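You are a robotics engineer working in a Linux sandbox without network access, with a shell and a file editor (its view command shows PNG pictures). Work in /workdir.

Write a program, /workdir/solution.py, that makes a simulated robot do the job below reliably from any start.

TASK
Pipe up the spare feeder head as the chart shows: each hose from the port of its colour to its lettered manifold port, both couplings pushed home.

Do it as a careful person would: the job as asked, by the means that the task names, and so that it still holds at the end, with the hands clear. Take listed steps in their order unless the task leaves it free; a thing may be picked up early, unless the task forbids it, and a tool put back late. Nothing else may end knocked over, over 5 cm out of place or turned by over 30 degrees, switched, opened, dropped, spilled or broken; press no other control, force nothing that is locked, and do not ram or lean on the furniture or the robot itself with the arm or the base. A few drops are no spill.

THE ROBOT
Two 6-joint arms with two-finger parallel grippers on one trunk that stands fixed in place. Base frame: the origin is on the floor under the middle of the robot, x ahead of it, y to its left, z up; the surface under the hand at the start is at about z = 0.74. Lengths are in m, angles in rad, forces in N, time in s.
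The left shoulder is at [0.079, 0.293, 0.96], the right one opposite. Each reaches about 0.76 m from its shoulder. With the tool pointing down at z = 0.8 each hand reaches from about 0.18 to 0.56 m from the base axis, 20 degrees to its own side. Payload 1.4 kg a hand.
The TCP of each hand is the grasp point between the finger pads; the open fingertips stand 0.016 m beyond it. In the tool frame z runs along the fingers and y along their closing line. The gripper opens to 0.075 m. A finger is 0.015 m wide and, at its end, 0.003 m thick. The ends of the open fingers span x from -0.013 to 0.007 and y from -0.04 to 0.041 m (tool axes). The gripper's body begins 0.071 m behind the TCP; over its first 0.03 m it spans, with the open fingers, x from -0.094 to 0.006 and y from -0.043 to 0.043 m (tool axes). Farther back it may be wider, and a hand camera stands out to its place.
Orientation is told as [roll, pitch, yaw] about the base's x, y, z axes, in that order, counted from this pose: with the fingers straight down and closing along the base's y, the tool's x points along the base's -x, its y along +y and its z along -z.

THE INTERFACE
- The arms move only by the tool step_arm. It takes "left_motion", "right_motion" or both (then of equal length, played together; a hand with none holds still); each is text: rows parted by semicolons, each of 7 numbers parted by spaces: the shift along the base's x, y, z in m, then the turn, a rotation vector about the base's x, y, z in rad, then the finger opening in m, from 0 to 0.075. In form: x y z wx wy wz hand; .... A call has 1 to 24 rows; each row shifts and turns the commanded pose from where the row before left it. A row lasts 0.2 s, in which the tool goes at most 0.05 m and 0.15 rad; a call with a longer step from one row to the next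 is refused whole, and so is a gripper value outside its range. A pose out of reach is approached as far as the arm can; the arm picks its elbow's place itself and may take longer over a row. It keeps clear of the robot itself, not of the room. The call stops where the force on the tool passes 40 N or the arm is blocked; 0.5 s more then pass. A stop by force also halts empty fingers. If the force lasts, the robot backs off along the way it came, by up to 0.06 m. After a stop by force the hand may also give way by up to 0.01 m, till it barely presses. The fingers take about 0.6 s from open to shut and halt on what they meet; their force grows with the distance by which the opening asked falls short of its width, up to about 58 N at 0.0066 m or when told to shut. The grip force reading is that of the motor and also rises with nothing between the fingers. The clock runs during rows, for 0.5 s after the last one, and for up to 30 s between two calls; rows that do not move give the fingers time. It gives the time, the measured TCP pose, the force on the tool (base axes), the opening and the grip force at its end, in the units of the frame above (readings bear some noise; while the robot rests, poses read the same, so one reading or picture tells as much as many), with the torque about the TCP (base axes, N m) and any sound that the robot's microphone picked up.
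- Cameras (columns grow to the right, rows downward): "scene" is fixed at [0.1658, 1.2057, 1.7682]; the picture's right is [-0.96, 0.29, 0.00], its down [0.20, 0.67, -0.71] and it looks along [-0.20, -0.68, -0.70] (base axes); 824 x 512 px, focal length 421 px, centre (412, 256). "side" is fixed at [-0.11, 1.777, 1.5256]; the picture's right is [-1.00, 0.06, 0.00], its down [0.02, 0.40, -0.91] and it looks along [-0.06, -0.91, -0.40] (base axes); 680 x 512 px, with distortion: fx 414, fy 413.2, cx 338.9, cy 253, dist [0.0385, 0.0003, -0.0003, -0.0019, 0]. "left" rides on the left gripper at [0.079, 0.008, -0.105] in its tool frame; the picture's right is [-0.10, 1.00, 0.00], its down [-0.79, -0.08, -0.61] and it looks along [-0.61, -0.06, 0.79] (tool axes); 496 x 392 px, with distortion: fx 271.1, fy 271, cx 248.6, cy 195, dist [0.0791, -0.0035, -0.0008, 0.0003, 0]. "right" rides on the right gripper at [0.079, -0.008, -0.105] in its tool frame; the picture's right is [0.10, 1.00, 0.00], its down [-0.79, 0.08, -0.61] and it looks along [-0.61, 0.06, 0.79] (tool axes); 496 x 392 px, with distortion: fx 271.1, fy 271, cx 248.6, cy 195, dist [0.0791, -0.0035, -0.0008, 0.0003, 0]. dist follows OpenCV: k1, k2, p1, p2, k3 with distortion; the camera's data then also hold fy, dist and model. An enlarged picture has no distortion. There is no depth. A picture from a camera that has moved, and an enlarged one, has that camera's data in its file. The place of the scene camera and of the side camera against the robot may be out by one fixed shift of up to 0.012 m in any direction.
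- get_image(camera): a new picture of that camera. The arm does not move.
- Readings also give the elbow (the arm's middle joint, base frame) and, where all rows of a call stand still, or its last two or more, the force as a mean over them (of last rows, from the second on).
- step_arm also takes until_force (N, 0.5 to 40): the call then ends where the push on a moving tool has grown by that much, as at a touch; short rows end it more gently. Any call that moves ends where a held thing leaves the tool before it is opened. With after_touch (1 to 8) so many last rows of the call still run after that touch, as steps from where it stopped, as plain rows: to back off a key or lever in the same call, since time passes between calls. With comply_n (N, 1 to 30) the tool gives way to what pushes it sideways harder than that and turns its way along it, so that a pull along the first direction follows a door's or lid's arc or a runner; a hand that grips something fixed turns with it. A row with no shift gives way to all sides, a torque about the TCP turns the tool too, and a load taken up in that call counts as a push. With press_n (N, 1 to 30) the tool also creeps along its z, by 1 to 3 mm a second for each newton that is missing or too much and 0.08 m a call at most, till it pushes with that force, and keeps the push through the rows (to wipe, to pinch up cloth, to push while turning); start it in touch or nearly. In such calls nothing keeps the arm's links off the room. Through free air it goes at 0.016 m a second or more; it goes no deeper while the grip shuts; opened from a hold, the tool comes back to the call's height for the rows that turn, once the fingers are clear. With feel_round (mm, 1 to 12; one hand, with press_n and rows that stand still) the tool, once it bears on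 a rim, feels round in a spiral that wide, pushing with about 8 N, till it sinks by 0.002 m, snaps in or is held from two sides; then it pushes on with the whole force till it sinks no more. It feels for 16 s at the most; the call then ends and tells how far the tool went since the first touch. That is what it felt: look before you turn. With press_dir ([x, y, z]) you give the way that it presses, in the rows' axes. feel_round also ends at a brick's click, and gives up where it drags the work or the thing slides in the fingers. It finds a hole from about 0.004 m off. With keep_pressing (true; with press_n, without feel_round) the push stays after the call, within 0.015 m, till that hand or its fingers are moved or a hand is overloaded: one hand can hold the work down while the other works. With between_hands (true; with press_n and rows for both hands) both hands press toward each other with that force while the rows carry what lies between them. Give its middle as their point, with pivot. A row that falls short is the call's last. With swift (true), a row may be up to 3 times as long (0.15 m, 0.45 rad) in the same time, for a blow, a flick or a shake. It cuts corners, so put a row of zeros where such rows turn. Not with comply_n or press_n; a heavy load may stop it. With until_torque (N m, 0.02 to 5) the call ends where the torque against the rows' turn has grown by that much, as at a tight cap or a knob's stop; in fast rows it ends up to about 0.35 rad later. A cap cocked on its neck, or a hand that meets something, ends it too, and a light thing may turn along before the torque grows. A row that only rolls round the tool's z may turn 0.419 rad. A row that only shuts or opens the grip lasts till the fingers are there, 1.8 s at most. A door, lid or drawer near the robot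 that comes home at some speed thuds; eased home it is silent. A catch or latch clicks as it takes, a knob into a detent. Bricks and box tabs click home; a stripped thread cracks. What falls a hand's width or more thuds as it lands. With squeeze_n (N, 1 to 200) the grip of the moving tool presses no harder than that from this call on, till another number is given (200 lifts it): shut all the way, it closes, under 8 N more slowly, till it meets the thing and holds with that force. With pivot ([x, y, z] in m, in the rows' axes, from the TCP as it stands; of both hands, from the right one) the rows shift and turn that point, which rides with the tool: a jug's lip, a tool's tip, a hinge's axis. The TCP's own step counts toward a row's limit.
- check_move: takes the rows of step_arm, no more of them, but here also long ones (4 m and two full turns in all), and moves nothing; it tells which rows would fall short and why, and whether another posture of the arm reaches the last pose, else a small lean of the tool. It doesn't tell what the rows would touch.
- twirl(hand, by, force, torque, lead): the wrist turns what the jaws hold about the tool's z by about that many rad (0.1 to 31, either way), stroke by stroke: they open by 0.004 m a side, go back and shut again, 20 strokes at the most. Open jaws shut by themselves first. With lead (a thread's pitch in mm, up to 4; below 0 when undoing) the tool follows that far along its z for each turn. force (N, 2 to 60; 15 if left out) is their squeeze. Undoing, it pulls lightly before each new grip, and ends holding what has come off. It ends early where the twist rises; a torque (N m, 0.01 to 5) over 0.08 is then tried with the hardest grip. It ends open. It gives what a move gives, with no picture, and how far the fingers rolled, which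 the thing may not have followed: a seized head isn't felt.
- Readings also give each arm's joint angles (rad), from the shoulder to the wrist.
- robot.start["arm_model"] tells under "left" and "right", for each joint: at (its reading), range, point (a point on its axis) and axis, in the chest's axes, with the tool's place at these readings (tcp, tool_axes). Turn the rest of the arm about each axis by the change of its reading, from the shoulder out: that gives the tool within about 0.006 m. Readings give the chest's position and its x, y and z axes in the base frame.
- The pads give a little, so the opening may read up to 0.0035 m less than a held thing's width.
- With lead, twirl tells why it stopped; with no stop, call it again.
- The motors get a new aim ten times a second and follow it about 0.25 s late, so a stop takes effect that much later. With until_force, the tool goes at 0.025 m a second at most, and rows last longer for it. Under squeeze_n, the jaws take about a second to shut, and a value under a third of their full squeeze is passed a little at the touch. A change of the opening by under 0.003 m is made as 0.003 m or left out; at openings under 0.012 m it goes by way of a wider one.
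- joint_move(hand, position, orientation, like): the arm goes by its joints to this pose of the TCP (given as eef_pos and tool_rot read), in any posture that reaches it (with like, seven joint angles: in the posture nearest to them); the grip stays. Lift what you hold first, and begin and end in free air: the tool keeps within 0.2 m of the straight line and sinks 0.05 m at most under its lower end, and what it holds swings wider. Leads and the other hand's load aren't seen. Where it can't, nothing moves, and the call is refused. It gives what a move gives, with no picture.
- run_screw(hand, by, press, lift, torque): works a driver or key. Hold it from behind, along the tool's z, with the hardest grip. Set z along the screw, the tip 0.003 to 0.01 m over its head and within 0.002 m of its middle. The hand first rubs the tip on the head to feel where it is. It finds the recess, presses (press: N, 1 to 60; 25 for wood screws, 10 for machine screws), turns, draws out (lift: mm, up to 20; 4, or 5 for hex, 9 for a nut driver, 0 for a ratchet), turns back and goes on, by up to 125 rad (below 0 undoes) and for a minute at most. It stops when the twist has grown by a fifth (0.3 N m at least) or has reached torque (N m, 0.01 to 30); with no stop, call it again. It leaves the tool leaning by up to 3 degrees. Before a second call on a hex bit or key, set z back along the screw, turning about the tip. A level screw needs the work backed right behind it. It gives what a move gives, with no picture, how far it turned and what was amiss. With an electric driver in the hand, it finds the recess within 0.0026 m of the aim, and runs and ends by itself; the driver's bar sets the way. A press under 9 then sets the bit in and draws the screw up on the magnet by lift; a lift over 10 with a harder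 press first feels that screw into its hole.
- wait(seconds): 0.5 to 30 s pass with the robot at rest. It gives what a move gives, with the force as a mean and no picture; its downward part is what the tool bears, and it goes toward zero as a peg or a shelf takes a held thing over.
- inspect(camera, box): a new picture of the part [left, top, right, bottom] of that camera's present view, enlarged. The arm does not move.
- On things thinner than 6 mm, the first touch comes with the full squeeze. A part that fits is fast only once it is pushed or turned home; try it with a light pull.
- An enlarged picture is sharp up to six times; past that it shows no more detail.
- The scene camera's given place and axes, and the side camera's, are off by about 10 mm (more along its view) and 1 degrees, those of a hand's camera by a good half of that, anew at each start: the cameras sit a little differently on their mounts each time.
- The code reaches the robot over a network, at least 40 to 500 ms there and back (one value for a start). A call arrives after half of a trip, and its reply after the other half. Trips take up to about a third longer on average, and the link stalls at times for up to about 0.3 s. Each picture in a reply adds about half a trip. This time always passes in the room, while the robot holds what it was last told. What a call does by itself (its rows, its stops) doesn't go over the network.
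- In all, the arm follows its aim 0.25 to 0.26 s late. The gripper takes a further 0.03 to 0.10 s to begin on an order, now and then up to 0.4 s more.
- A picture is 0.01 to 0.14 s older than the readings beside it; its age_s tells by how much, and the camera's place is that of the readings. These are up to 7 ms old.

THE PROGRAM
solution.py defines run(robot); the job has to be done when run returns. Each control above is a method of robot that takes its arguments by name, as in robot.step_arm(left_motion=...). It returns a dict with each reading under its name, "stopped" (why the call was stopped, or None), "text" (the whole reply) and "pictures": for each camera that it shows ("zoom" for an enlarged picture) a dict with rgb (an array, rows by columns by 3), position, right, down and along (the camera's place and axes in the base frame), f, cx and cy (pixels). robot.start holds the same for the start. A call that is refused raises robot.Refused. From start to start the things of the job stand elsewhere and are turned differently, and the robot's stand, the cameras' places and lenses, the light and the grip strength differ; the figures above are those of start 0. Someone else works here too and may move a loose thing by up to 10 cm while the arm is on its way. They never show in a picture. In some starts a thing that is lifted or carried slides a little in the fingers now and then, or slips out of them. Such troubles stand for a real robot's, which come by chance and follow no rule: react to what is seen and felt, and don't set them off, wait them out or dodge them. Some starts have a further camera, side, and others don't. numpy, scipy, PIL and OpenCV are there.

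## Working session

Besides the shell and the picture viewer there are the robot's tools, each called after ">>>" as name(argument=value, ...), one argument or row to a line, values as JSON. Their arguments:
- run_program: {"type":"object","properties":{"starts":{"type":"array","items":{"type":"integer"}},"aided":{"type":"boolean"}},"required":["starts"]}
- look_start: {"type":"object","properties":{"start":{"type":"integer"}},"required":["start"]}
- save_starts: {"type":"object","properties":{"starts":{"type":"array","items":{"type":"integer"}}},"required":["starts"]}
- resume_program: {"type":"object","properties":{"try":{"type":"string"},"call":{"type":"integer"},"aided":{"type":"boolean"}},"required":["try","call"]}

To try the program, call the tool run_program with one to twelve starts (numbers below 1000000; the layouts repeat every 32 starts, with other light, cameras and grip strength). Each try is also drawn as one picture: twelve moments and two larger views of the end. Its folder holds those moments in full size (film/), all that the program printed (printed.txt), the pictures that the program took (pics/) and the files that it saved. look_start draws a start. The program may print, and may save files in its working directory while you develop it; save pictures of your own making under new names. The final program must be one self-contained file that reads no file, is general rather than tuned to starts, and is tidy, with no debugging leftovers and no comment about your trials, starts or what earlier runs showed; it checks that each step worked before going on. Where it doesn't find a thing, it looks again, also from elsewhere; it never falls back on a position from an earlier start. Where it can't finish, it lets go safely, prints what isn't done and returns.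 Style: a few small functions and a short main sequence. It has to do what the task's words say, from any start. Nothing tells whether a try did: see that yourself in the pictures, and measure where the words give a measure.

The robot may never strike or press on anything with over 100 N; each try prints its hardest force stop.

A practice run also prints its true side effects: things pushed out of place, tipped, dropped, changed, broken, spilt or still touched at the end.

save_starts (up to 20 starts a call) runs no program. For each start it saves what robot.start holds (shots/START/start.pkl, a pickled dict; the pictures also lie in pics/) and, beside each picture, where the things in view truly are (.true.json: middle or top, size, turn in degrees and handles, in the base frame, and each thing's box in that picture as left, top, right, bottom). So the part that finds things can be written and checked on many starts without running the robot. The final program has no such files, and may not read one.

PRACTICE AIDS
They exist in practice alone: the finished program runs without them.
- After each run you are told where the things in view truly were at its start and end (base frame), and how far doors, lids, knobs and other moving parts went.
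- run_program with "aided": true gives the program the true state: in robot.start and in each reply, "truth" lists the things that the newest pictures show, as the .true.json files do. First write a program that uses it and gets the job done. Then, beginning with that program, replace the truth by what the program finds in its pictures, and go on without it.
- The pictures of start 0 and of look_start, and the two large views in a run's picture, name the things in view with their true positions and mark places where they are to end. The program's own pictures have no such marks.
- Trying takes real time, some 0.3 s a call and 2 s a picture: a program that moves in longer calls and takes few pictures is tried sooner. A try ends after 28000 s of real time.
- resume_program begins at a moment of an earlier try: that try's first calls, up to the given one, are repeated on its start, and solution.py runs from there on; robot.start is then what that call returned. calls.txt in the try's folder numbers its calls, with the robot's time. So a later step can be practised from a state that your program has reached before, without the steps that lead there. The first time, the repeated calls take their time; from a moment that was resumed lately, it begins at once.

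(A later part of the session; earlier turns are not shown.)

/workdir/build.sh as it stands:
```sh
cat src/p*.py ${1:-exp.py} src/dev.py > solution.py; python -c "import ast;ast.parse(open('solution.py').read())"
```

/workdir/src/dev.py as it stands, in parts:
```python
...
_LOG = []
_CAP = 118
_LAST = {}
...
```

```bash
cd /workdir && sed -i 's/_CAP = 118/_CAP = 1400/' src/dev.py && sh build.sh && mkdir -p old/v6 && cp src/* old/v6/ && cat src/p3_fit.py src/p4_see.py
```

```text
# ---------------------------------------------------------------- shapes, and fitting them to pictures

# A coupling's frame has its origin in the shoulder that meets the port, and x along the stem.
STEM, BODY, FERRULE, HALF_WIDTH = 0.014, 0.028, 0.008, 0.008
HOSE_LENGTH, HOSE_RADIUS = 0.43, 0.0033
FRONT = about(AHEAD, np.arange(22.5, 360, 45)) @ LEFT * HALF_WIDTH / 0.924
REAR = FRONT - AHEAD * BODY

# Boxes in the head's frame: the base plate, the port blocks, and the gauge and nozzles on them.
HEAD_BOXES = np.array([[[-0.006, -0.255, -0.04], [0.07, 0.21, -0.032]], [[0, -0.25, -0.04], [0.05, 0.205, 0.026]],
                       [[0.04, -0.021, -0.04], [0.066, 0.021, 0.053]]]
                      + [[[0.02, y - 0.014, -0.04], [0.06, y + 0.014, 0.053]] for y in PORT_Y[COLOURED]])
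PLUGGED_BOX = np.array([[-0.05, -0.01, -0.01], [0, 0.01, 0.01]])


def finger_corners(width):
    """The corners of each finger at this opening, in tool axes."""
    side = np.array([[x, width / 2 + y, z] for x, thick, z in (
        (0.007, 0.003, 0.015), (-0.005, 0.003, 0.015), (0.007, 0.028, -0.058), (-0.086, 0.028, -0.058)) for y in (0, thick)])
    return np.array([side, side * [1, -1, 1]])


def pieces(corners, parts):
    """A line through these corners, cut into short pieces: (start, end) for each."""
    corners = np.asarray(corners, float)
    steps = np.linspace(0, len(corners) - 1, (len(corners) - 1) * parts + 1)
    points = np.transpose([np.interp(steps, np.arange(len(corners)), column) for column in corners.T])
    return np.stack([points[:-1], points[1:]], axis=1)


def arc(x, radius, half_angle, count):
    """Pieces of a circle round the x axis, to both sides of its top."""
    return pieces(AHEAD * x + about(AHEAD, np.linspace(-half_angle, half_angle, count + 1)) @ UP * radius, 1)


HELD_EDGES = np.concatenate([pieces(FRONT[:4], 4), pieces(REAR[:4], 4), pieces(REAR[4:6], 3), pieces(REAR[6:], 3),
                             pieces([FRONT[1], REAR[1]], 3), pieces([FRONT[2], REAR[2]], 3),
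                             arc(-BODY, 0.0055, 80, 6), arc(-BODY - FERRULE, 0.0045, 100, 8)])
PORT_EDGES = np.concatenate([arc(0, 0.0075, 150, 16), arc(0, 0.0044, 180, 16)])


def outline(shot, coupling):
    """The edges of a coupling's body that stand out against what is behind it."""
    corners = np.vstack([FRONT, REAR])
    hull = cv2.convexHull(np.float32(shot.pixels(place(coupling, corners))), returnPoints=False).ravel()
    return np.concatenate([pieces(ends, 1 + int(np.linalg.norm(ends[1] - ends[0]) / 0.005))
                           for ends in corners[np.c_[hull, np.roll(hull, 1)]]])


def fit_edges(shot, pose, edges, spread, image=None):
    """Shift and turn a pose, by about spread (mm, degrees), till its edges lie on the picture's; and how well they do."""
    image = np.sqrt(shot.rgb) if image is None else image
    spread = np.r_[np.divide(spread[:3], 1000), np.radians(spread[3:])] + 1e-7
    random, reach, total = np.random.default_rng(0), 90, np.zeros(6)
    for scale in (1.0, 0.25):
        def middles(six):
            return shot.pixels(place(pose @ nudge(total + six), edges.mean(axis=1)))
        ends = shot.pixels(place(pose @ nudge(total), edges))
        normals = unit(ends[:, 1] - ends[:, 0] + 1e-9)[:, ::-1] * [1, -1]
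        slopes = np.array([((middles(1e-4 * step) - middles(0 * step)) * normals).sum(axis=1) / 1e-4 for step in np.eye(6)])
        across = np.arange(-reach, reach + 1)[:, None] * normals[:, None]
        profiles = np.mean([cv2.remap(image, np.float32(across + (ends[:, :1] * (1 - t) + ends[:, 1:] * t)), None,
                                      cv2.INTER_LINEAR, borderMode=cv2.BORDER_REPLICATE)
                            for t in np.linspace(0.1, 0.9, 7)], axis=0).reshape(len(edges), 2 * reach + 1, -1)
        contrast = np.linalg.norm(gaussian_filter1d(profiles, 1.3, axis=1, order=1), axis=2)
        contrast = contrast / (contrast + 0.25)
        tries = random.normal(size=(8000, 6)) * spread * scale
        for blur in np.geomspace(3 * scale + 0.5, 0.5, 12):
            at = np.clip(tries @ slopes + reach, 0, 2 * reach) + np.arange(len(edges)) * (2 * reach + 1)
            flat = gaussian_filter1d(contrast, blur, axis=1).ravel()
            fits = np.interp(at, np.arange(len(flat)), flat).mean(axis=1)
            order = np.argsort(0.002 * (((total + tries) / spread) ** 2).sum(axis=1) - fits)
            best, fit = tries[order[0]], fits[order[0]]
            one, two, three = tries[order[random.integers(60, size=(3, 800))]]
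            tries = np.vstack([tries[order[:60]], one + 0.5 * (two - three)])
        total = total + best
    return pose @ nudge(total), fit


# ---------------------------------------------------------------- what lies on the bench

# A loose end of a hose: the coupling's pose, and points 6 mm apart along the hose from there.
End = namedtuple("End", "coupling hose")

# Points round the middle of a lying coupling in mm, and how much its colour counts at them.
FLANKS = combinations([-9, -3, 3, 9], [-5.5, 5.5], [0])
SURROUND = [(combinations([-12, -4, 4, 12], [-15, 15], [0]), -0.4), (combinations([28, 33], [-5, 0, 5], [0]), -0.5),
            (combinations([-28, -33], [-8, 8], [0]), -0.5), (combinations([-29, -33, -37], [0], [0]), 0.3)]


def fill_hull(image, points, value):
    cv2.fillConvexPoly(image, cv2.convexHull(np.int32(np.rint(np.clip(points, -9999, 9999)))), value)


class Bench:
    """The bench from above, each part as it was last seen."""
    STEP, CORNER = 0.0015, np.array([0.14, -0.50])
    POINTS = grid(np.arange(0.14, 0.82, STEP), np.arange(-0.50, 0.82, STEP)) + UP * (BENCH + 0.006)

    def __init__(self, head):
        self.head, self.plugged = head, set()
        self.image, self.known = np.ones(self.POINTS.shape, np.float32), np.zeros(self.POINTS.shape[:2], bool)

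    @property
    def boxes(self):
        return [*HEAD_BOXES, *(PLUGGED_BOX + LEFT * PORT_Y[index] for index in self.plugged)]

    def cells(self, points):
        return ((np.asarray(points)[..., :2] - self.CORNER) / self.STEP)[..., ::-1]

    def at(self, layer, points):
        cells = self.cells(points)
        return map_coordinates(layer, [cells[..., 1], cells[..., 0]], order=1)

    def visible(self, shot):
        """Where the picture shows the bench steeply enough, past the fingers and the head."""
        free = np.ones(shot.rgb.shape[:2], np.float32)
        for finger in finger_corners(shot.width):
            fill_hull(free, shot.pixels(place(shot.tool, finger)), 0)
        free[int(shot.pixels(place(shot.tool, [0.007, 0, -0.058]))[1]):] = 0
        seen = (shot.sample(self.POINTS, cv2.erode(free, np.ones((9, 9)))) > 0.99) & (unit(shot.eye - self.POINTS)[..., 2] > 0.5)
        seen = np.uint8(seen)
        for box in self.boxes:
            corners = place(self.head, combinations(*box.T))
            stretch = (shot.eye[2] - self.POINTS[0, 0, 2]) / np.maximum(shot.eye[2] - corners[:, 2:], 0.01)
            fill_hull(seen, self.cells(shot.eye + (corners - shot.eye) * stretch), 0)
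        return cv2.erode(seen, np.ones((5, 5))) > 0

    def see(self, shot):
        self.shot, self.seen = shot, self.visible(shot)
        self.image[self.seen] = (shot.sample(self.POINTS) / bench_colour(shot))[self.seen]
        self.known |= self.seen
        self.sort_out()

    def sort_out(self):
        """Tell the bare bench from small things on it and from large ones, which may be tall."""
        light, chroma = light_and_chroma(self.image)
        self.ground = cv2.medianBlur(np.uint8(np.clip(light * 100, 1, 255)), 41) / np.float32(100)
        solid = (light > 1.27) | (light < 0.6) | (abs(chroma) > 0.35)
        crowded = cv2.blur(np.float32(solid), (35, 35)) > 0.12 + 0.6 * cv2.blur(np.float32(self.known), (35, 35))
        large = cv2.dilate(cv2.erode(np.uint8(crowded & self.known), np.ones((7, 7))), np.ones((25, 25)))
        self.open = cv2.dilate(large, np.ones((9, 9))) == 0
        self.tall = np.float32(large * (self.POINTS[..., 0] > 0.28))
        self.clutter = np.float32((light > 1.3 * self.ground) | (light < 0.6) | (abs(chroma) > 0.33))

    def taken(self):
        """Where not to lay anything: on other things, before the plugged ports, and on what hasn't been seen."""
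        x, y, _ = np.moveaxis(seen_from(self.head, self.POINTS), -1, 0)
        plugged = PORT_Y[list(self.plugged)]
        piped = (abs(x + 0.08) < 0.08) & (y > min(plugged, default=1) - 0.005) & (y < max(plugged, default=-1) + 0.005)
        return cv2.blur(np.float32(self.clutter + self.tall + 0.2 * piped + 0.05 * ~self.known), (7, 7))

    def layer(self, colour):
        return share(colour, self.image, self.ground) * self.open

    def strands(self, colour):
        """The layer of a colour without patches that are too wide for a hose."""
        layer = self.layer(colour)
        return layer * (cv2.dilate(cv2.erode(layer, np.uint8(disc(6.5))), np.uint8(disc(10))) < 0.4)

    def forget(self, colour):
        self.image[cv2.dilate(self.layer(colour), np.ones((7, 7))) > 0.3] = 1
        self.sort_out()

    def where(self, colour):
        """The place round which most of this colour was seen."""
        amount = cv2.GaussianBlur(np.float32(self.strands(colour) > 0.5), (0, 0), 50, borderType=cv2.BORDER_CONSTANT)
        return self.POINTS[np.unravel_index(amount.argmax(), amount.shape)]

    def likeness(self, layer, middles):
        """How much it looks as if a coupling lay with its middle at each of these poses."""
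        flanks = self.at(layer, place(middles, FLANKS / 1000)).reshape(-1, 4, 2).min(axis=2).mean(axis=1)
        return flanks + sum(weight * self.at(layer, place(middles, points / 1000)).mean(axis=1) for points, weight in SURROUND)

    def ends(self, colour):
        """The loose ends of this colour that show clearly in the latest picture."""
        layer, strands, found = self.layer(colour), self.strands(colour), []
        thick = cv2.erode(cv2.morphologyEx(layer * self.seen, cv2.MORPH_CLOSE, np.uint8(disc(3.5))), np.uint8(disc(3.5)))
        tries = combinations(*[np.arange(-0.012, 0.013, 0.002)] * 2, [0], np.arange(0, 360, 10))
        while thick.max() > 0.5:
            row, col = np.unravel_index(thick.argmax(), thick.shape)
            cv2.circle(thick, (int(col), int(row)), 10, 0, -1)
            poses = frame(self.POINTS[row, col] + tries[:, :3], about(UP, tries[:, 3]))
            scores = self.likeness(layer, poses)
            if scores.max() > 0.7:
                pose = poses[scores.argmax()] @ frame([BODY / 2, 0, BENCH + HALF_WIDTH - self.POINTS[0, 0, 2]])
                pose, fit = self.refine(colour, pose)
                options = [End(way, self.follow(strands, way)) for way in (pose, pose @ frame(-AHEAD * BODY, about(UP, 180)))]
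                end = max(options, key=lambda option: self.at(layer, option.hose[:8]).sum())
                dbg('cand', colour, end.coupling[:2, 3], heading(end.coupling[:, 0]).round(), scores.max().round(2), fit.round(2), [len(o.hose) for o in options])
                clarity = scores.max() + 5 * fit + 0.02 * min(len(end.hose), 15)
                if len(end.hose) > 4 and clarity > 4.5:
                    found.append((clarity, end))
        ends = []
        for _, end in sorted(found, key=lambda entry: -entry[0]):
            if all(np.linalg.norm(middle(end.coupling) - middle(other.coupling)) > 0.016 for other in ends):
                ends.append(end)
        return ends

    def stretches(self, colour):
        """A long stretch of this hose, as an end from each side, for when its couplings don't show."""
        layer = self.strands(colour)
        lines = cv2.blur(layer, (3, 3)) * self.seen * cv2.GaussianBlur(layer, (0, 0), 25) * (cv2.blur(layer, (11, 11)) < 0.55)
        seeds = frame(self.POINTS[np.unravel_index(lines.argmax(), lines.shape)], about(UP, np.arange(0, 180, 10)))
        seed = seeds[self.at(layer, place(seeds, np.outer(np.linspace(-0.015, 0.015, 11), AHEAD))).sum(axis=1).argmax()]
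        ahead = frame([BODY + FERRULE, 0, BENCH + HALF_WIDTH - seed[2, 3]])
        one, other = (self.follow(layer, seed @ frame(axes=about(UP, way)) @ ahead) for way in (0, 180))
        hose = np.vstack([one[::-1], other[1:]])
        if len(hose) < 25 or self.at(layer, hose).mean() < 0.6:
            return []
        return [End(frame(way[0], about(UP, heading(way[0] - way[6]))), way[6:]) for way in (hose, hose[::-1])]

    def coupling_near(self, colour, coupling):
        """Where the coupling that was expected at this pose lies in the latest picture; nothing if it isn't there."""
        tries = combinations(*[np.arange(-0.024, 0.025, 0.002)] * 2, [0], np.arange(-30, 31, 10))
        poses = coupling @ frame(tries[:, :3] - AHEAD * BODY / 2, about(UP, tries[:, 3]))
        scores = self.likeness(self.layer(colour) * self.seen, poses) - np.linalg.norm(tries * [8, 8, 0, 0.005], axis=1)
        pose, fit = max((self.refine(colour, poses[scores.argmax()] @ frame(AHEAD * (BODY / 2 + x))) for x in (-0.007, 0, 0.007)),
                        key=lambda found: found[1])
        dbg('near', scores.max().round(2), fit.round(2), (change(coupling, pose) * [1000, 1000, 0, 0, 0, 57])[[0, 1, 5]].round())
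        return [pose] if scores.max() > 0.25 and fit > 0.35 else []

    def hose_near(self, colour, site):
        """Where the hose that was expected at this site lies in the latest picture; nothing if it isn't there."""
        layer = self.strands(colour) * self.seen
        aside, yaw = combinations(np.arange(-0.025, 0.026, 0.001), np.arange(-40, 41, 5)).T
        poses = site @ frame(aside[:, None] * LEFT, about(UP, yaw))
        across = self.at(layer, place(poses, combinations([-12, -6, 0, 6, 12], [-9, -3, 0, 3, 9], [0]) / 1000))
        scores = across.reshape(-1, 5, 5).mean(axis=1) @ [-0.3, 0.3, 0.4, 0.3, -0.3] - 5 * abs(aside)
        return [poses[scores.argmax()]] if scores.max() > 0.35 else []

    def refine(self, colour, coupling):
        image = 6 * share(colour, self.shot.rgb / bench_colour(self.shot), self.at(self.ground, middle(coupling)[None])[0])
        centred = frame(AHEAD * BODY / 2)
        edges = place(centred, outline(self.shot, coupling))
        pose, fit = fit_edges(self.shot, coupling @ np.linalg.inv(centred), edges, [3, 2, 0, 0, 0, 6], image)
        return pose @ centred, fit

    def follow(self, layer, coupling):
        """Points 6 mm apart along the hose that leaves this coupling."""
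        paths = place(coupling, [[[-BODY - FERRULE, 0, HOSE_RADIUS - HALF_WIDTH]]])
        yaws, scores, bends = heading(-coupling[None, :, 0]), np.zeros(1), np.arange(-36, 37, 3)
        best_score, best = 0, paths[0]
        while paths.shape[1] < HOSE_LENGTH / 0.006 and scores[0] > best_score - 2:
            yaws = yaws[:, None] + bends
            steps = paths[:, -1:] + 0.006 * about(UP, yaws) @ AHEAD
            scores = scores[:, None] + self.at(layer, steps) - 0.3 - (bends / 52) ** 2
            kept = np.unravel_index(np.argsort(-scores, axis=None)[:60], scores.shape)
            paths, yaws, scores = np.hstack([paths[kept[0]], steps[kept][:, None]]), yaws[kept], scores[kept]
            if scores[0] > best_score:
                best_score, best = scores[0], paths[0]
        return best


def middle(coupling):
    return place(coupling, -AHEAD * BODY / 2)
```

```bash
cd /workdir && cat src/p5_grasp.py
```

```text
# ---------------------------------------------------------------- where and how to take hold

# A place to take hold of: its pose, with x toward the coupling's tip; how far behind the shoulder it is; the side to
# which the hose curls behind it (1 is left); and the coupling's pose in its frame.
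Site = namedtuple("Site", "pose behind side coupling")
# A way to take hold: the tool's pose, the shift from which it comes down, and whether the hold is fit for plugging.
Grasp = namedtuple("Grasp", "cost arm site tool aside plugs")
GRIP_BEHIND, PLUG_TILT, NEAR_END, LEG = 0.0245, 30, 0.08, 0.2


def curl(end, bulk):
    """The side to which a hose curls behind this end; bulk holds the points where its colour shows."""
    yaws = np.unwrap(np.radians(heading(end.hose[4:] - end.hose[:-4])))
    if abs(yaws[-1] - yaws[0]) > 1.5:
        return np.sign(yaws[0] - yaws[-1])
    x, y, _ = seen_from(end.coupling, bulk).T
    return 1 if y[(abs(x + 0.12) < 0.15) & (abs(y) < 0.2)].sum() > 0 else -1


def grip_site(coupling, side):
    """The site on a coupling's body, far enough back for the fingers to stay clear of the port."""
    ahead = frame(AHEAD * (GRIP_BEHIND + 0.004))
    return Site(coupling @ np.linalg.inv(ahead), GRIP_BEHIND, side, ahead)


def sites_of(end, side):
    """Sites on an end's coupling and along its hose."""
    sites = [grip_site(end.coupling, side)]
    for i in range(3, min(len(end.hose) - 2, 40), 3):
        pose = frame(end.hose[i], about(UP, heading(end.hose[i - 2] - end.hose[i + 2])))
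        behind = BODY + FERRULE + 0.006 * i
        straight = frame([behind, 0, HALF_WIDTH - HOSE_RADIUS])
        sites.append(Site(pose, behind, side, straight if behind < LEG else np.linalg.inv(pose) @ end.coupling))
    return sites


def radius_and_opening(site):
    return (HALF_WIDTH, 0.034) if site.behind < BODY else (HOSE_RADIUS, 0.024)


def tool_on(radius, yaw=0, tilt=PLUG_TILT, lean=0):
    """The tool's pose in a site's frame, with the lowest corner of the shut fingertips on the bench."""
    depth = (radius - (radius + 0.003) * abs(np.sin(np.radians(lean)))) / np.cos(np.radians(lean))
    return (frame(axes=about(AHEAD, lean)) @ frame(-np.multiply.outer(depth, UP), hand_axes(yaw, tilt))
            @ frame([-0.0065, 0, -0.015]))


HOLD = frame(-AHEAD * GRIP_BEHIND) @ tool_on(HALF_WIDTH)


def hold_of(grasp):
    """The tool's pose in the coupling's frame."""
    return np.linalg.inv(grasp.site.pose @ grasp.site.coupling) @ grasp.tool


def hand_points(width):
    """Points on the fingers, the gripper's body and the camera, in tool axes."""
    tips, roots = np.split(finger_corners(width), 2, axis=1)
    return np.vstack([np.linspace(tips, roots, 8).reshape(-1, 3),
                      combinations(np.linspace(-0.094, 0.006, 5), np.linspace(-0.06, 0.06, 6), [-0.06, -0.1]),
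                      CAMERA + combinations(*[[-0.025, 0, 0.025]] * 3)])


def off_head(bench, points):
    """How far these points are from the head and the couplings in it."""
    local = seen_from(bench.head, points)
    return np.min([np.maximum(low - local, local - high).max(axis=-1) for low, high in bench.boxes], axis=0)


def clearance(bench, tools, width):
    """How far the hand stays from the head and from tall things, at each of these poses."""
    points = place(tools, hand_points(width))
    floor = np.where(bench.at(bench.tall, points) > 0.5, 0.085, np.where(hand_points(width)[:, 2] < -0.05, 0.012, -1))
    return np.minimum(off_head(bench, points), points[..., 2] - BENCH - floor).min(axis=-1)


def clutter_beside(bench, site):
    """How much lies where the fingers come down, right and left of a site; a hose across it counts about 0.5 on each side."""
    radius, width = radius_and_opening(site)
    beside = combinations(np.arange(-0.008, 5 * radius, 0.003), np.linspace(radius + 0.005, width / 2 + 0.004, 4), [0])
    return [bench.at(bench.clutter, place(site.pose, beside * [1, side, 1])).sum() / 20 for side in (-1, 1)]


def best_grasp(bench, arms, sites, sides, failed, anchored):
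    """The grasp that leaves the least to do; best of all is one with which the left arm can plug an end of these sides."""
    grasps = []
    for site in sites:
        radius, width = radius_and_opening(site)
        backward, skew, tilt, lean = combinations([0, 1], [0] if site.behind < BODY else [-20, 0, 20],
                                                  [0, 15, PLUG_TILT, 38], [-24, -12, 0, 12, 24]).T
        tools = site.pose @ tool_on(radius, 180 * backward + skew, tilt, lean)
        room = clearance(bench, tools, width)
        # Coming down on a coupling from its freer side nudges a hose that lies close by out of the way.
        right, left = clutter_beside(bench, site)
        aside = 0.025 * np.sign(right - left) * site.pose[:3, 1]
        nudges = ((site.behind < BODY and abs(right - left) > 0.3)
                  & (clearance(bench, shifted(tools, UP * 0.035 + aside), width) > 0.004))
        clutter = np.minimum(right + left - 0.65 * abs(right - left) * nudges * anchored, 1.5)
        costs = (clutter * (1.2 if site.behind < BODY else 2.4) + 0.001 * lean ** 2 + 0.01 * abs(skew)
                 + 0.003 * abs(tilt - PLUG_TILT) + 0.5 * backward * (site.behind < LEG)
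                 + 0.6 * np.clip(1 - room / 0.012, 0, 1) + 0.8 * repeats(site.pose[:3, 3], failed, 0.025))
        detour = 1 + max(0.3 * (site.side not in sides), min(7 * (site.behind - NEAR_END), 0.7))
        fit_to_plug = (site.behind < BODY and site.side in sides) & (backward == 0) & (tilt == PLUG_TILT) & (abs(lean) < 20)
        for arm in arms:
            plugs = fit_to_plug & (arm.side == "left")
            totals = costs + detour * ~plugs + 0.1 * (arm.side == "right")
            grasps += [Grasp(totals[i], arm, site, tools[i], aside * nudges[i], plugs[i])
                       for i in np.flatnonzero((room > 0.002) & arm.reaches(shifted(tools, UP * -0.008)))]
    return min(grasps, key=lambda grasp: grasp.cost, default=None)


# ---------------------------------------------------------------- where and how to lay a hose down

def along_hose(site, near, far):
    """A value between the one for a hold near the coupling and the one for a hold on the bend."""
    part = np.clip((site.behind - 0.06) / 0.16, 0, 1)
    return (1 - part) * np.array(near) + part * np.array(far)


def aloft(arm, point, height, axes):
    """A pose at this height over a point, with these axes or the nearest that the arm can take there."""
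    yaw, rise = combinations(np.arange(-180, 180, 15), np.arange(-15, 91, 15)).T
    poses = frame([*point[:2], BENCH + height], about(UP, yaw) @ axes @ about(-LEFT, rise))
    return poses[(abs(yaw) + abs(rise) + 1000 * ~arm.reaches(poses)).argmin()]


def descent(grasp, coupling, spread=0.5, back=0.0):
    """Poses that bring the held end down to this pose so that the hanging end lands well aside, and this much farther back."""
    site, tool = grasp.site, coupling @ hold_of(grasp)
    # Ahead of the last pose and aside of it, height, and how far the fingers are raised and turned outward.
    near = [(0.085 - back, 0.15 + 0.1 * spread, 0.44, 48, 13 * spread),
            (0.05 - back - 0.06 * spread, 0.09 + 0.12 * spread, 0.28, 38, 18 * spread),
            (-0.005 - back / 2 - 0.02 * spread, 0.025 + 0.08 * spread, 0.15, 15, 13 * spread),
            (-0.012 - 0.025 * spread, 0.016 * spread, 0.065, 0, 0)]
    far = [(0.2, 0.02, 0.3, 0, 0), (0.1, 0.01, 0.17, 0, 0), (0.06, 0.005, 0.11, 0, 0), (0.02, 0, 0.05, 0, 0)]
    return [aloft(grasp.arm, tool[:3, 3] + coupling[:3, :3] @ [x, site.side * y, 0], height,
                  about(UP, site.side * yaw) @ tool[:3, :3] @ about(-LEFT, rise))
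            for x, y, height, rise, yaw in along_hose(site, near, far)]


def taken_round(bench, couplings, margin):
    """How far the place of each of these couplings is taken, with this margin all round."""
    patch = combinations(np.linspace(-0.035 - margin, 0.015 + margin, 9), np.linspace(-margin, margin, 9), [0])
    points = place(couplings, patch)
    return (bench.at(bench.taken(), points) + (off_head(bench, points) < 0.005) + (points[..., 0] < 0.26)).mean(axis=-1)


def repeats(points, tried, within):
    """How many of the tried points lie near each of these."""
    return sum(np.linalg.norm(points - point, axis=-1) < within for point in tried)


def landing(bench, port, side, tried):
    """Where the other end of a hose should land as one end goes to this port: a cost, the spread, and the pose."""
    spreads = np.array([0.5, 0.75, 1.0])
    offsets = np.c_[-0.06 - 0.04 * spreads, side * (0.125 + 0.075 * spreads), np.full(3, HALF_WIDTH - PORT_HEIGHT)]
    spots = port @ frame(offsets, about(UP, side * 45))
    costs = taken_round(bench, spots, 0.04) + 0.1 * abs(spreads - 0.8) + 0.08 * repeats(spots[:, :3, 3], tried, 0.01)
    return costs.min(), spreads[costs.argmin()], spots[costs.argmin()]


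def spot_costs(bench, grasp, plugger, spots, wanted, tried):
    """How ill suited these spots are for the held end, if the plugging arm is then to take an end at the wanted poses."""
    tools = spots @ hold_of(grasp)
    awkward = sum(~plugger.reaches(wanted @ frame(AHEAD * 0.01, about(UP, yaw)) @ HOLD) for yaw in (-25, 0, 25))
    return (4 * taken_round(bench, wanted, 0.035) + taken_round(bench, spots, 0.02) + 0.4 * awkward
            + 0.5 * (clearance(bench, wanted @ HOLD, 0.034) < 0.015)
            + 3 * (clearance(bench, tools, 0.034) < 0.01) + 3 * ~grasp.arm.reaches(tools)
            + 0.4 * repeats(spots[:, :3, 3], tried, 0.045))


def spots_on_bench(head, xs, ys, yaws):
    """Poses of a lying coupling, given in the head's frame."""
    x, y, z, yaw = combinations(xs, ys, [HALF_WIDTH - PORT_HEIGHT], yaws).T
    return head @ frame(np.c_[x, y, z], about(UP, yaw))


def spot_for_hose(bench, grasp, plugger, sides, tried):
    """Where to lay the held end of a loose hose, and where the end to be plugged first will then lie."""
    site = grasp.site
    spots = spots_on_bench(bench.head, np.arange(-0.14, 0.08, 0.03), np.arange(-0.44, 0.3, 0.03), np.arange(-75, 76, 15))
    aside, yaw = site.side * along_hose(site, [0.15, 35], [0.04, 0])
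    other = spots @ frame([-0.01, aside, 0], about(UP, yaw))
    wanted = spots if site.side in sides else other
    covered = place(spots, combinations(np.linspace(-0.2, 0.03, 16), np.linspace(-0.15, 1.15, 10) * aside, [0]))
    astray = ((off_head(bench, covered) < 0.005) | (bench.at(bench.tall, covered) > 0.5) | (covered[..., 0] < 0.22)
              | (seen_from(bench.head, covered)[..., 1] > 0.36))
    touchdown = place(spots, along_hose(site, [[-0.02, 0.2, 0]], [[0, 0.04, 0]]) * [1, site.side, 1])[:, 0]
    tight = np.clip(np.maximum(0.07 - off_head(bench, touchdown), 0.31 - touchdown[:, 0]) / 0.04, 0, 1)
    costs = (spot_costs(bench, grasp, plugger, spots, wanted, tried) + 6 * astray.mean(axis=1) + 1.5 * tight
             + bench.at(bench.clutter, covered).mean(axis=1) + 2 * (other[:, 0, 3] < 0.3) + 0.002 * abs(heading(wanted[..., 0])))
    dbg('spot', seen_from(bench.head, spots[costs.argmin(), :3, 3]).round(2), heading(spots[costs.argmin(), :, 0]).round(), costs.min().round(2))
    return spots[costs.argmin()], wanted[costs.argmin()]


def spot_for_end(bench, grasp, plugger, first, second, tried):
    """Where to lay the held end of a hose that is plugged into the first port; not past a plugged port beyond the second."""
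    port, side = bench.head @ frame(LEFT * PORT_Y[first]), np.sign(first - second)
    beyond = [side * (PORT_Y[index] - PORT_Y[first]) - 0.035 for index in bench.plugged if side * (second - index) > 0]
    spots = spots_on_bench(port, np.arange(-0.1 if beyond else -0.16, -0.05, 0.02),
                           side * np.arange(0.06, min([0.23, *beyond]), 0.02), np.arange(-75, 76, 15))
    turned = abs(heading(spots[..., 0]) - 200 * seen_from(port, spots[:, :3, 3])[:, 1])
    costs = spot_costs(bench, grasp, plugger, spots, spots, tried) + 0.005 * turned
    dbg('spot', seen_from(bench.head, spots[costs.argmin(), :3, 3]).round(2), heading(spots[costs.argmin(), :, 0]).round(), costs.min().round(2))
    return spots[costs.argmin()]
```

```bash
cd /workdir && cat src/p6_job.py
```

```text
# ---------------------------------------------------------------- handling a hose

STIFFNESS = np.array([300, 300, 300, 14, 14, 14])
FLEX = 0.00027
# The forces that enter a coupling into its port, and those that snap it home.
LIGHT, FIRM = [0, 3, 6, 9, 12], [15, 19, 23, 26, 26]


def give(arm, force, point):
    """The shift and turn of the aim that makes the soft joints press with this force at this point."""
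    pose, pivots, axes = arm.chain(arm.joints)
    torques = (np.cross(point - pivots, force) * axes).sum(axis=1)
    return change(pose, arm.chain(arm.joints + torques / STIFFNESS)[0])


def tip_of(arm, hold):
    return place(arm.pose @ np.linalg.inv(hold), AHEAD * STEM)


def push(arm, port, hold, forces):
    """Push the held coupling, at the port or in it, with each force in turn for as long as it yields; then ease off.

    Tells whether it snapped home, and whether it went deeper than the lightest push takes it.
    """
    def go(*aims):
        nonlocal aim
        ran = arm.play([row for old, new in zip((aim, *aims), aims) for row in rows_for(new - old, 0.012)])
        aim = aims[-1] if ran else change(start, arm.read)
        return ran

    inward, start, aim = np.r_[port[:3, 0], 0, 0, 0], arm.read, np.zeros(6)
    first = mouth = depth = seen_from(port, tip_of(arm, hold))[0]
    lead, trim, step = 0.0, np.zeros(6), 0
    arm.heard("snap")
    for _ in range(len(forces) + 10):
        force, last = forces[step], depth
        lead = max(lead, depth + 0.002 - first)
        trim[2] += 0.00025 * np.clip(arm.force[2], -4, 4)
        steady, peak = (lead * inward + trim + give(arm, part * inward[:3], tip_of(arm, hold)) for part in (min(force, 15), force))
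        pressing = go(*([peak, peak + 0.001 * inward, peak + 0.002 * inward, steady] if force > 15 else [steady]))
        depth = seen_from(port, tip_of(arm, hold))[0] - FLEX * min(force, 15) * pressing
        mouth = depth if force <= 3 else mouth
        step += depth - last < 0.0015
        dbg('push', force, 'tip', (seen_from(port, tip_of(arm, hold)) * 1000).round(1), 'depth %.1f' % (depth * 1000), arm.force, pressing, 'SNAP' * ('snap' in arm.sounds))
        if "snap" in arm.sounds or not pressing or step == len(forces) or (force == 12 and depth - mouth < 0.0025):
            break
    go((depth - first) * inward)
    dbg('eased', arm.force, 'in %.1f' % (1000 * (depth - mouth)))
    return arm.heard("snap"), depth - mouth >= 0.0025


def draw_out(arm, port, force):
    """Draw the held coupling straight back from this port, which holds it with about this force."""
    pull = give(arm, -force * port[:3, 0], port[:3, 3])
    arm.play(rows_for(pull, 0.008) + rows_for(np.r_[-0.05 * port[:3, 0], 0, 0, 0], 0.006) + rows_for(-pull, 0.008))
    dbg('drawn', arm.width, arm.sounds, arm.reply['stopped'])
    arm.heard("pop")


def grip(arm, squeeze):
    """Shut the fingers; the width of what they hold."""
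    arm.set_grip(0.0, squeeze_n=squeeze)
    return arm.width


def holds(arm):
    return arm.grip == 0 and arm.width > 0.002


def let_go(arm, wider=0.0):
    """Open the fingers and lift them clear, opening them this much wider on the way."""
    arm.set_grip(max(arm.width + 0.016, 0.024))
    arm.grip += wider
    arm.move(shifted(arm.pose, UP * 0.07), pace=0.025)


def put_down(arm):
    """Lower what is held till it touches something or is on the bench, and let go."""
    if holds(arm):
        arm.play(rows_for(np.r_[UP * min(BENCH + 0.022 - arm.pose[2, 3], 0), 0, 0, 0], 0.01), until_force=6)
    let_go(arm)


def feel_down(arm, tool):
    """Lower the open fingers from just over this pose till they touch; False if something keeps them well above it."""
    # The lower finger of a leaning hand rises as it shuts, and the hand has to follow it down.
    drop = UP * 0.009 * abs(tool[2, 1])
    for _ in range(2):
        arm.play([np.r_[UP * -0.002, 0, 0, 0]] * 11, until_force=5)
        dbg('down', (change(tool, arm.pose) * [1000, 1000, 1000, 57, 57, 57]).round(1), arm.force, bool(arm.reply['stopped']))
        miss = change(tool, arm.pose)[:3] - drop
        if miss[2] < 0.008:
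            break
    # If the bench is higher than was thought, what was seen on it lies nearer the camera.
    ray = tool[:3, 3] - arm.shot.eye
    shift = (0.75 * np.clip(miss[2], -0.004, 0.006) * ray / ray[2] - 0.5 * miss) * [1, 1, 0]
    return miss[2] < 0.012 and arm.play([np.r_[row, 0, 0, 0] for row in (UP * 0.005, shift, UP * -0.0035, UP * -0.002 - drop)])


def pick(grasp):
    """Go down to the bench and take hold; False if the fingers find nothing or something else."""
    arm, tool, aside = grasp.arm, grasp.tool, grasp.aside
    squeeze, least, most = (200, 0.0143, 0.0185) if grasp.site.behind < BODY else (40, 0.002, 0.0063)
    dbg('aside', aside, np.round(clutter_beside(_LAST['job'].bench, grasp.site), 1))
    if (arm.travel(shifted(tool, UP * 0.1 + aside), shifted(tool, UP * 0.042 + aside))
            and arm.move(shifted(tool, UP * 0.02), shifted(tool, UP * 0.011), pace=0.012)
            and feel_down(arm, tool) and least < grip(arm, squeeze) < most):
        return True
    dbg('bad width', arm.width, arm.reply['stopped'])
    let_go(arm)
    return False


def carry_hose(grasp, stops, goal):
    """Lift a loose hose till all of it hangs free, and bring it down through these stops to this pose of the tool."""
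    arm, start = grasp.arm, grasp.arm.pose
    height = max(0.56 - 0.8 * grasp.site.behind, 0.37)
    ascent = [aloft(arm, start[:3, 3], part * height, start[:3, :3]) for part in (0.3, 0.5, 0.75, 1)]
    over = aloft(arm, stops[0][:3, 3], height, stops[0][:3, :3])
    return (arm.move(shifted(start, UP * 0.04), *arm.route(*ascent, over), pace=0.03)
            and arm.move(*arm.route(*stops), goal, pace=0.025))


def carry_end(grasp, goal):
    """Draw the loose end of a plugged hose from under what lies on its tip, and carry it over the others to this pose.

    False if it is caught on the way.
    """
    arm = grasp.arm
    drawn = shifted(arm.pose, UP * 0.02 - 0.03 * (arm.pose @ np.linalg.inv(hold_of(grasp)))[:3, 0])
    over = [shifted(pose, UP * (BENCH + 0.13 - pose[2, 3])) for pose in (drawn, goal)]
    ran = arm.move(*arm.route(drawn, *over), goal, pace=0.03, until_force=10)
    dbg('carried', ran, arm.force, arm.sounds)
    return ran


def hold_in_picture(shot):
    """The tool's pose in the held coupling's frame; None if the coupling doesn't sit fit for plugging."""
    guesses = [shot.tool @ np.linalg.inv(frame(HOLD[:3, 3] + UP * rise, about(LEFT, pitch) @ HOLD[:3, :3]))
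               @ frame(axes=about(AHEAD, roll))
               for rise, pitch in ((-0.002, 0), (0.003, 0), (-0.005, -12)) for roll in (0, -9, 9, -18, 18)]
    coupling, fit = max((fit_edges(shot, guess, HELD_EDGES, [3, 0.7, 2, 3, 4, 1]) for guess in guesses), key=lambda f: f[1])
    hold = np.linalg.inv(coupling) @ shot.tool
    hold = frame(axes=turn(-AHEAD * change(HOLD, hold)[3])) @ hold
    x, _, z, _, pitch, _ = change(HOLD, hold)
    dbg('sight', 'fit %.2f' % fit, 'hold', (change(HOLD, np.linalg.inv(coupling) @ shot.tool) * [1000, 1000, 1000, 57, 57, 57]).round(1))
    return hold if fit > 0.5 and -0.01 < x < 0.0115 and z < 0.007 and -0.3 < pitch < 0.16 else None


def before(port, gap, hold=HOLD):
    """The tool's pose when the held coupling's shoulder is this far from the port."""
    return port @ frame(-AHEAD * gap) @ hold


def take_plugged(arm, port, gap=0.004):
    """Take hold of the coupling whose shoulder is this far from this port; False if there is none."""
    if holds(arm):
        arm.set_grip(0.032)
    arm.move(before(port, gap), pace=0.008)
    dbg('regrip', tip_truth(port), arm.reply['stopped'])
    return grip(arm, 200) > 0.012


def hover(arm, port):
    """Bring the open fingers just over the coupling in this port."""
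    arm.grip = 0.032
    arm.travel(shifted(before(port, 0.004), UP * 0.07), shifted(before(port, 0.004), UP * 0.02))


def line_up(arm, port, hold, offset):
    """Bring the tip of the held coupling to the port's mouth. Gives the port and the hold as they were seen, or None."""
    # The picture is taken after a step forward, so that the joints' play lies as it will at the port.
    if not arm.move(before(port, 0.066, hold), before(port, 0.046, hold), pace=0.008) or arm.width < 0.012:
        return None
    shot = arm.zoom(place(port, -AHEAD * 0.05), 66)
    hold = hold_in_picture(shot)
    if hold is None:
        return None
    seen, fit = fit_edges(shot, port, PORT_EDGES, [1.5, 2, 2, 0, 0, 0])
    dbg('ring', '%.2f' % fit, (change(port, seen)[:3] * 1000).round(1))
    port = seen if fit > 0.6 else port
    aim = port @ frame(offset - AHEAD * 0.004)
    arm.move(before(aim, STEM + 0.006, hold), pace=0.008)
    for _ in range(4):
        arm.move(before(aim, STEM, hold), pace=0.003)
        dbg('at', (seen_from(port, tip_of(arm, hold)) * 1000).round(1), tip_truth(port))
        if (abs(seen_from(aim, tip_of(arm, hold))) < [0.0025, 0.0015, 0.0015]).all():
            break
    return port, hold


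def insert(arm, port):
    """Enter the held coupling into the port in front of it and push it home."""
    hold = HOLD
    for offset in np.array([[0, 0, 1], [0, 1, 2.5], [0, -1.5, 0.5], [0, 2, 0], [0, 0, 4]]) / 1000:
        sighted = line_up(arm, port, hold, offset)
        if sighted is None:
            return False
        seen, hold = sighted
        # Fingers that are far forward on the coupling would meet the port before it is home.
        home, entered = push(arm, seen, hold, LIGHT if change(HOLD, hold)[0] > 0.007 else LIGHT + FIRM)
        if entered and not home:
            gap, hold = STEM + 0.002 - seen_from(seen, tip_of(arm, hold))[0], HOLD
            home = take_plugged(arm, seen, gap) and push(arm, seen, hold, FIRM)[0]
        if home:
            return True
        draw_out(arm, port, 5 * entered)
    return False


def press_home(arm, port):
    """Push the coupling in this port, with a new hold each time, till it goes no deeper; False if there is none."""
    hover(arm, port)
    for _ in range(3):
        if not take_plugged(arm, port):
            return False
        if not any(push(arm, port, HOLD, [23])):
            break
    return True


# ---------------------------------------------------------------- the job

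class Job:
    """The hoses are piped from the middle outward, so that each loose end comes to lie clear of the plugged hoses."""
    # Places to look at, in the head's frame.
    SURVEY = [(0.14, -0.37), (-0.06, -0.37), (-0.11, -0.16), (-0.11, 0.08), (0.16, 0), (0.14, 0.34), (-0.04, 0.36)]

    def __init__(self, arms):
        self.arms, self.plugger = arms, arms[0]
        self.pairs, self.expected, self.failed, self.tried = {}, {}, [], []

    def prepare(self):
        """Calibrate on the head, look over the bench, and read the chart and the ports' colours."""
        calibration = Calibration(self.arms)
        for arm in self.arms:
            calibration.sight_fingertips(self.use(arm))
            if arm is self.plugger:
                calibration.find_head(arm)
            calibration.sight_ports(arm)
        self.head, self.bench = calibration.head, Bench(calibration.head)
        self.ports = self.head @ frame(np.outer(PORT_Y, LEFT))
        self.places = place(self.head, [(x, y, -PORT_HEIGHT) for x, y in self.SURVEY])
        for point in self.places:
            self.overlook(point)
        lettered, coloured = read_chart(self.use(self.plugger), self.head), calibration.coloured_ports()
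        middles = {colour: PORT_Y[[lettered[colour], coloured[colour]]].mean() for colour in lettered}
        centre = min(middles.values(), key=abs)
        order = sorted(middles, key=lambda colour: (middles[colour] < centre, abs(middles[colour] - centre)))
        self.pairs = {colour: sorted((lettered[colour], coloured[colour])) for colour in order}

    def use(self, arm):
        """Get the other arm out of this one's way."""
        self.arms[arm is self.arms[0]].park()
        return arm

    def overlook(self, point):
        far = seen_from(self.head, point)[1] < -0.27 and np.linalg.norm((point - self.plugger.points[0])[:2]) > 0.57
        arm = self.use(self.arms[int(far)])
        yaw = 0.6 * heading(point - arm.points[0])
        poses = np.array([view_of(point, distance, yaw, tilt) for tilt in (0, 8, 16, 24, 32) for distance in (0.36, 0.32, 0.28)])
        arm.grip = min(arm.grip, 0.024)
        arm.travel(poses[arm.reaches(poses).argmax()])
        self.bench.see(arm.look())

    def anchored(self, colour):
        return not self.bench.plugged.isdisjoint(self.pairs[colour])

    def choose(self, colour, arms, sites, sides):
        """The best grasp at these sites. Rather than reach in among the plugged hoses, it is better to start over."""
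        grasp = best_grasp(self.bench, arms, sites, sides, self.failed, self.anchored(colour))
        if grasp and self.anchored(colour) and grasp.cost > 1.5 + 0.15 * len(self.tried):
            dbg('too costly', desc(grasp))
            return None
        return grasp

    def grasp_in_view(self, colour, sides):
        bulk = self.bench.POINTS[self.bench.strands(colour) > 0.5]
        sites = [site for end in self.bench.ends(colour) for site in sites_of(end, curl(end, bulk))]
        if self.anchored(colour):
            return self.choose(colour, self.arms, [site for site in sites if site.behind < NEAR_END], sides)
        grasp = self.choose(colour, self.arms, sites, sides)
        if grasp and grasp.cost < 2.3:
            return grasp
        sites += [site for end in self.bench.stretches(colour) for site in sites_of(end, curl(end, bulk))
                  if site.behind > NEAR_END]
        return self.choose(colour, self.arms, sites, sides)

    def find(self, colour, sides):
        """The best grasp on what is loose of this hose: looks where it should be, then elsewhere."""
        point = self.expected.pop(colour) if colour in self.expected else self.bench.where(colour)
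        others = sorted(self.places, key=lambda other: np.linalg.norm(other - point))
        for point in [point, *others[:2 if self.anchored(colour) else None]]:
            self.overlook(point)
            grasp = self.grasp_in_view(colour, sides)
            dbg('find', colour, sides, self.bench.shot.arm.side, point, desc(grasp), tru(colour))
            if grasp:
                return grasp
        return None

    def take(self, colour, grasp, sides):
        """Look at the site from just over it, choose the grasp anew from there, and take hold."""
        arm, site = self.use(grasp.arm), grasp.site
        arm.grip = radius_and_opening(site)[1]
        arm.travel(frame(site.pose[:3, 3], grasp.tool[:3, :3]) @ frame([0, 0, -0.12]))
        self.bench.see(arm.look())
        if site.behind < BODY:
            poses = [grip_site(pose, site.side).pose for pose in self.bench.coupling_near(colour, site.pose @ site.coupling)]
        else:
            poses = self.bench.hose_near(colour, site.pose)
        grasp = self.choose(colour, [arm], [site._replace(pose=pose) for pose in poses], sides)
        dbg('close', desc(grasp))
        if grasp is None or not pick(grasp):
            self.failed.append(site.pose[:3, 3])
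            return None
        dbg('picked', arm.width, tru(colour))
        self.bench.forget(colour)
        self.failed = []
        return grasp

    def plug(self, index):
        if not insert(self.plugger, self.ports[index]):
            return False
        let_go(self.plugger)
        self.bench.plugged.add(index)
        return True

    def release(self, colour, arm, arrived):
        """Let go of a hose, at the place meant for it or wherever it has got to."""
        dbg('set down', arrived, arm.width, str(arm.reply['stopped'])[:100], tru(colour))
        self.expected[colour] = np.r_[arm.pose[:2, 3], BENCH]
        if arrived:
            let_go(arm, wider=0.03)
        else:
            put_down(arm)

    def transfer(self, colour, grasp, sides):
        """Lay the held hose where an end of one of these sides can be taken for plugging, or else put it back."""
        arm = grasp.arm
        spot, wanted = spot_for_hose(self.bench, grasp, self.plugger, sides, self.tried)
        self.tried.append(spot[:3, 3])
        arrived = holds(arm) and carry_hose(grasp, descent(grasp, spot), shifted(spot @ hold_of(grasp), UP * 0.005))
        if holds(arm) and not arrived:
            arm.travel(shifted(grasp.tool, UP * 0.02))
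        self.release(colour, arm, arrived)
        if arrived:
            self.expected[colour] = place(wanted, -AHEAD * 0.04)

    def landings(self, colour):
        """The landings for the ends that are good to begin with; the right end (1) goes to the right port."""
        options = {side: landing(self.bench, self.ports[index], side, self.tried)
                   for side, index in zip((-1, 1), self.pairs[colour])}
        least = min(cost for cost, _, _ in options.values())
        dbg('landings', {side: (round(float(o[0]), 2), float(o[1])) for side, o in options.items()})
        return {side: option for side, option in options.items() if option[0] < least + 0.1 + 0.01 * len(self.tried)}

    def first_end(self, colour):
        """Plug in one end of a loose hose, or lay the hose where that can be done. False if it isn't to be had."""
        landings = self.landings(colour)
        grasp = self.find(colour, list(landings))
        if grasp is None:
            return False
        grasp = self.take(colour, grasp, list(landings))
        if grasp and grasp.plugs:
            index, (_, spread, spot) = self.pairs[colour][int(grasp.site.side > 0)], landings[grasp.site.side]
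            self.tried.append(spot[:3, 3])
            dbg('spread', spread, spot[:2, 3])
            port = self.ports[index]
            if carry_hose(grasp, descent(grasp, port, spread, 0.06), before(port, 0.06)) and self.plug(index):
                self.expected[colour] = spot[:3, 3] + LEFT * grasp.site.side * 0.04
                return True
        if grasp:
            self.transfer(colour, grasp, list(landings))
        return True

    def second_end(self, colour, first, second):
        """Plug in the loose end of a hose, or lay it where that can be done. False if it isn't to be had."""
        grasp = self.find(colour, [-1, 1])
        if grasp is None:
            return False
        self.expected[colour] = grasp.site.pose[:3, 3]
        grasp = self.take(colour, grasp, [-1, 1])
        if grasp is None:
            return True
        if grasp.plugs and not carry_end(grasp, before(self.ports[second], 0.033)):
            self.release(colour, grasp.arm, False)
        elif not (grasp.plugs and self.plug(second)):
            spot = spot_for_end(self.bench, grasp, self.plugger, first, second, self.tried)
            self.tried.append(spot[:3, 3])
            goal = grasp.arm.nearest(shifted(spot @ hold_of(grasp), UP * 0.005))
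            self.release(colour, grasp.arm, holds(grasp.arm) and carry_end(grasp, goal))
        return True

    def start_over(self, colour, first, second):
        """Draw the plugged end out again, and lay the hose down afresh."""
        arm, port = self.use(self.plugger), self.ports[first]
        site = grip_site(port @ frame([-0.06, 0, HALF_WIDTH - PORT_HEIGHT]), np.sign(first - second))
        hover(arm, port)
        if take_plugged(arm, port):
            draw_out(arm, port, 10)
        dbg('unplugged', arm.width, arm.reply.get('heard'), arm.reply['stopped'])
        self.bench.plugged.discard(first)
        self.bench.forget(colour)
        self.transfer(colour, Grasp(0, arm, site, site.pose @ tool_on(HALF_WIDTH), np.zeros(3), False), list(self.landings(colour)))

    def connect(self, colour):
        """Go on with a hose until both its ends are in, it can't be had, or the attempts are used up."""
        self.failed, self.tried, relaid = [], [], 0
        for _ in range(18):
            first, second = sorted(self.pairs[colour], key=lambda index: index not in self.bench.plugged)
            if second in self.bench.plugged:
                return
            if first not in self.bench.plugged:
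                relaid = 0
                if not self.first_end(colour):
                    return
            elif relaid < 4 and self.second_end(colour, first, second):
                relaid += 1
            else:
                self.start_over(colour, first, second)

    def popped(self):
        """Whether a coupling was heard to come out of its port."""
        return any([arm.heard("pop") for arm in self.arms])

    def secure(self):
        """Push every coupling once more, as work on the other hoses may have drawn it out."""
        arm = self.use(self.plugger)
        for _ in range(3):
            for index in sorted(self.bench.plugged):
                if not press_home(arm, self.ports[index]):
                    self.bench.plugged.discard(index)
                let_go(arm)
                dbg('secured', index, index in self.bench.plugged, tip_truth(self.ports[index]))
            if not self.popped():
                return

    def undone(self):
        """The colours of the hoses that aren't in at both ends, in the order of work."""
        if not self.pairs:
            return [*HUES, "white"]
        return [colour for colour, pair in self.pairs.items() if set(pair) - self.bench.plugged]

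    def pipe_up(self):
        """Connect hose after hose; one that doesn't get done is tried again after the others."""
        setbacks = dict.fromkeys(self.pairs, 0)
        for _ in range(14):
            colour = min(self.undone(), key=setbacks.get, default=None)
            if colour is None or setbacks[colour] == 3:
                return
            self.connect(colour)
            setbacks[colour] += colour in self.undone()
            if self.popped() or not self.undone():
                self.secure()


def withdraw(arm):
    """Put down anything that is still held, and move the hand clear."""
    if holds(arm):
        put_down(arm)
    arm.park()


def run(robot):
    job = Job([Arm(robot, "left"), Arm(robot, "right")])
    _LAST['job'] = job
    try:
        job.prepare()
        job.pipe_up()
    except (Failure, robot.Refused) as trouble:
        print("Stopped:", trouble)
    for arm in job.arms:
        withdraw(arm)
    print("Not done: the hoses " + ", ".join(job.undone()) if job.undone() else "All five hoses are piped up.")
```

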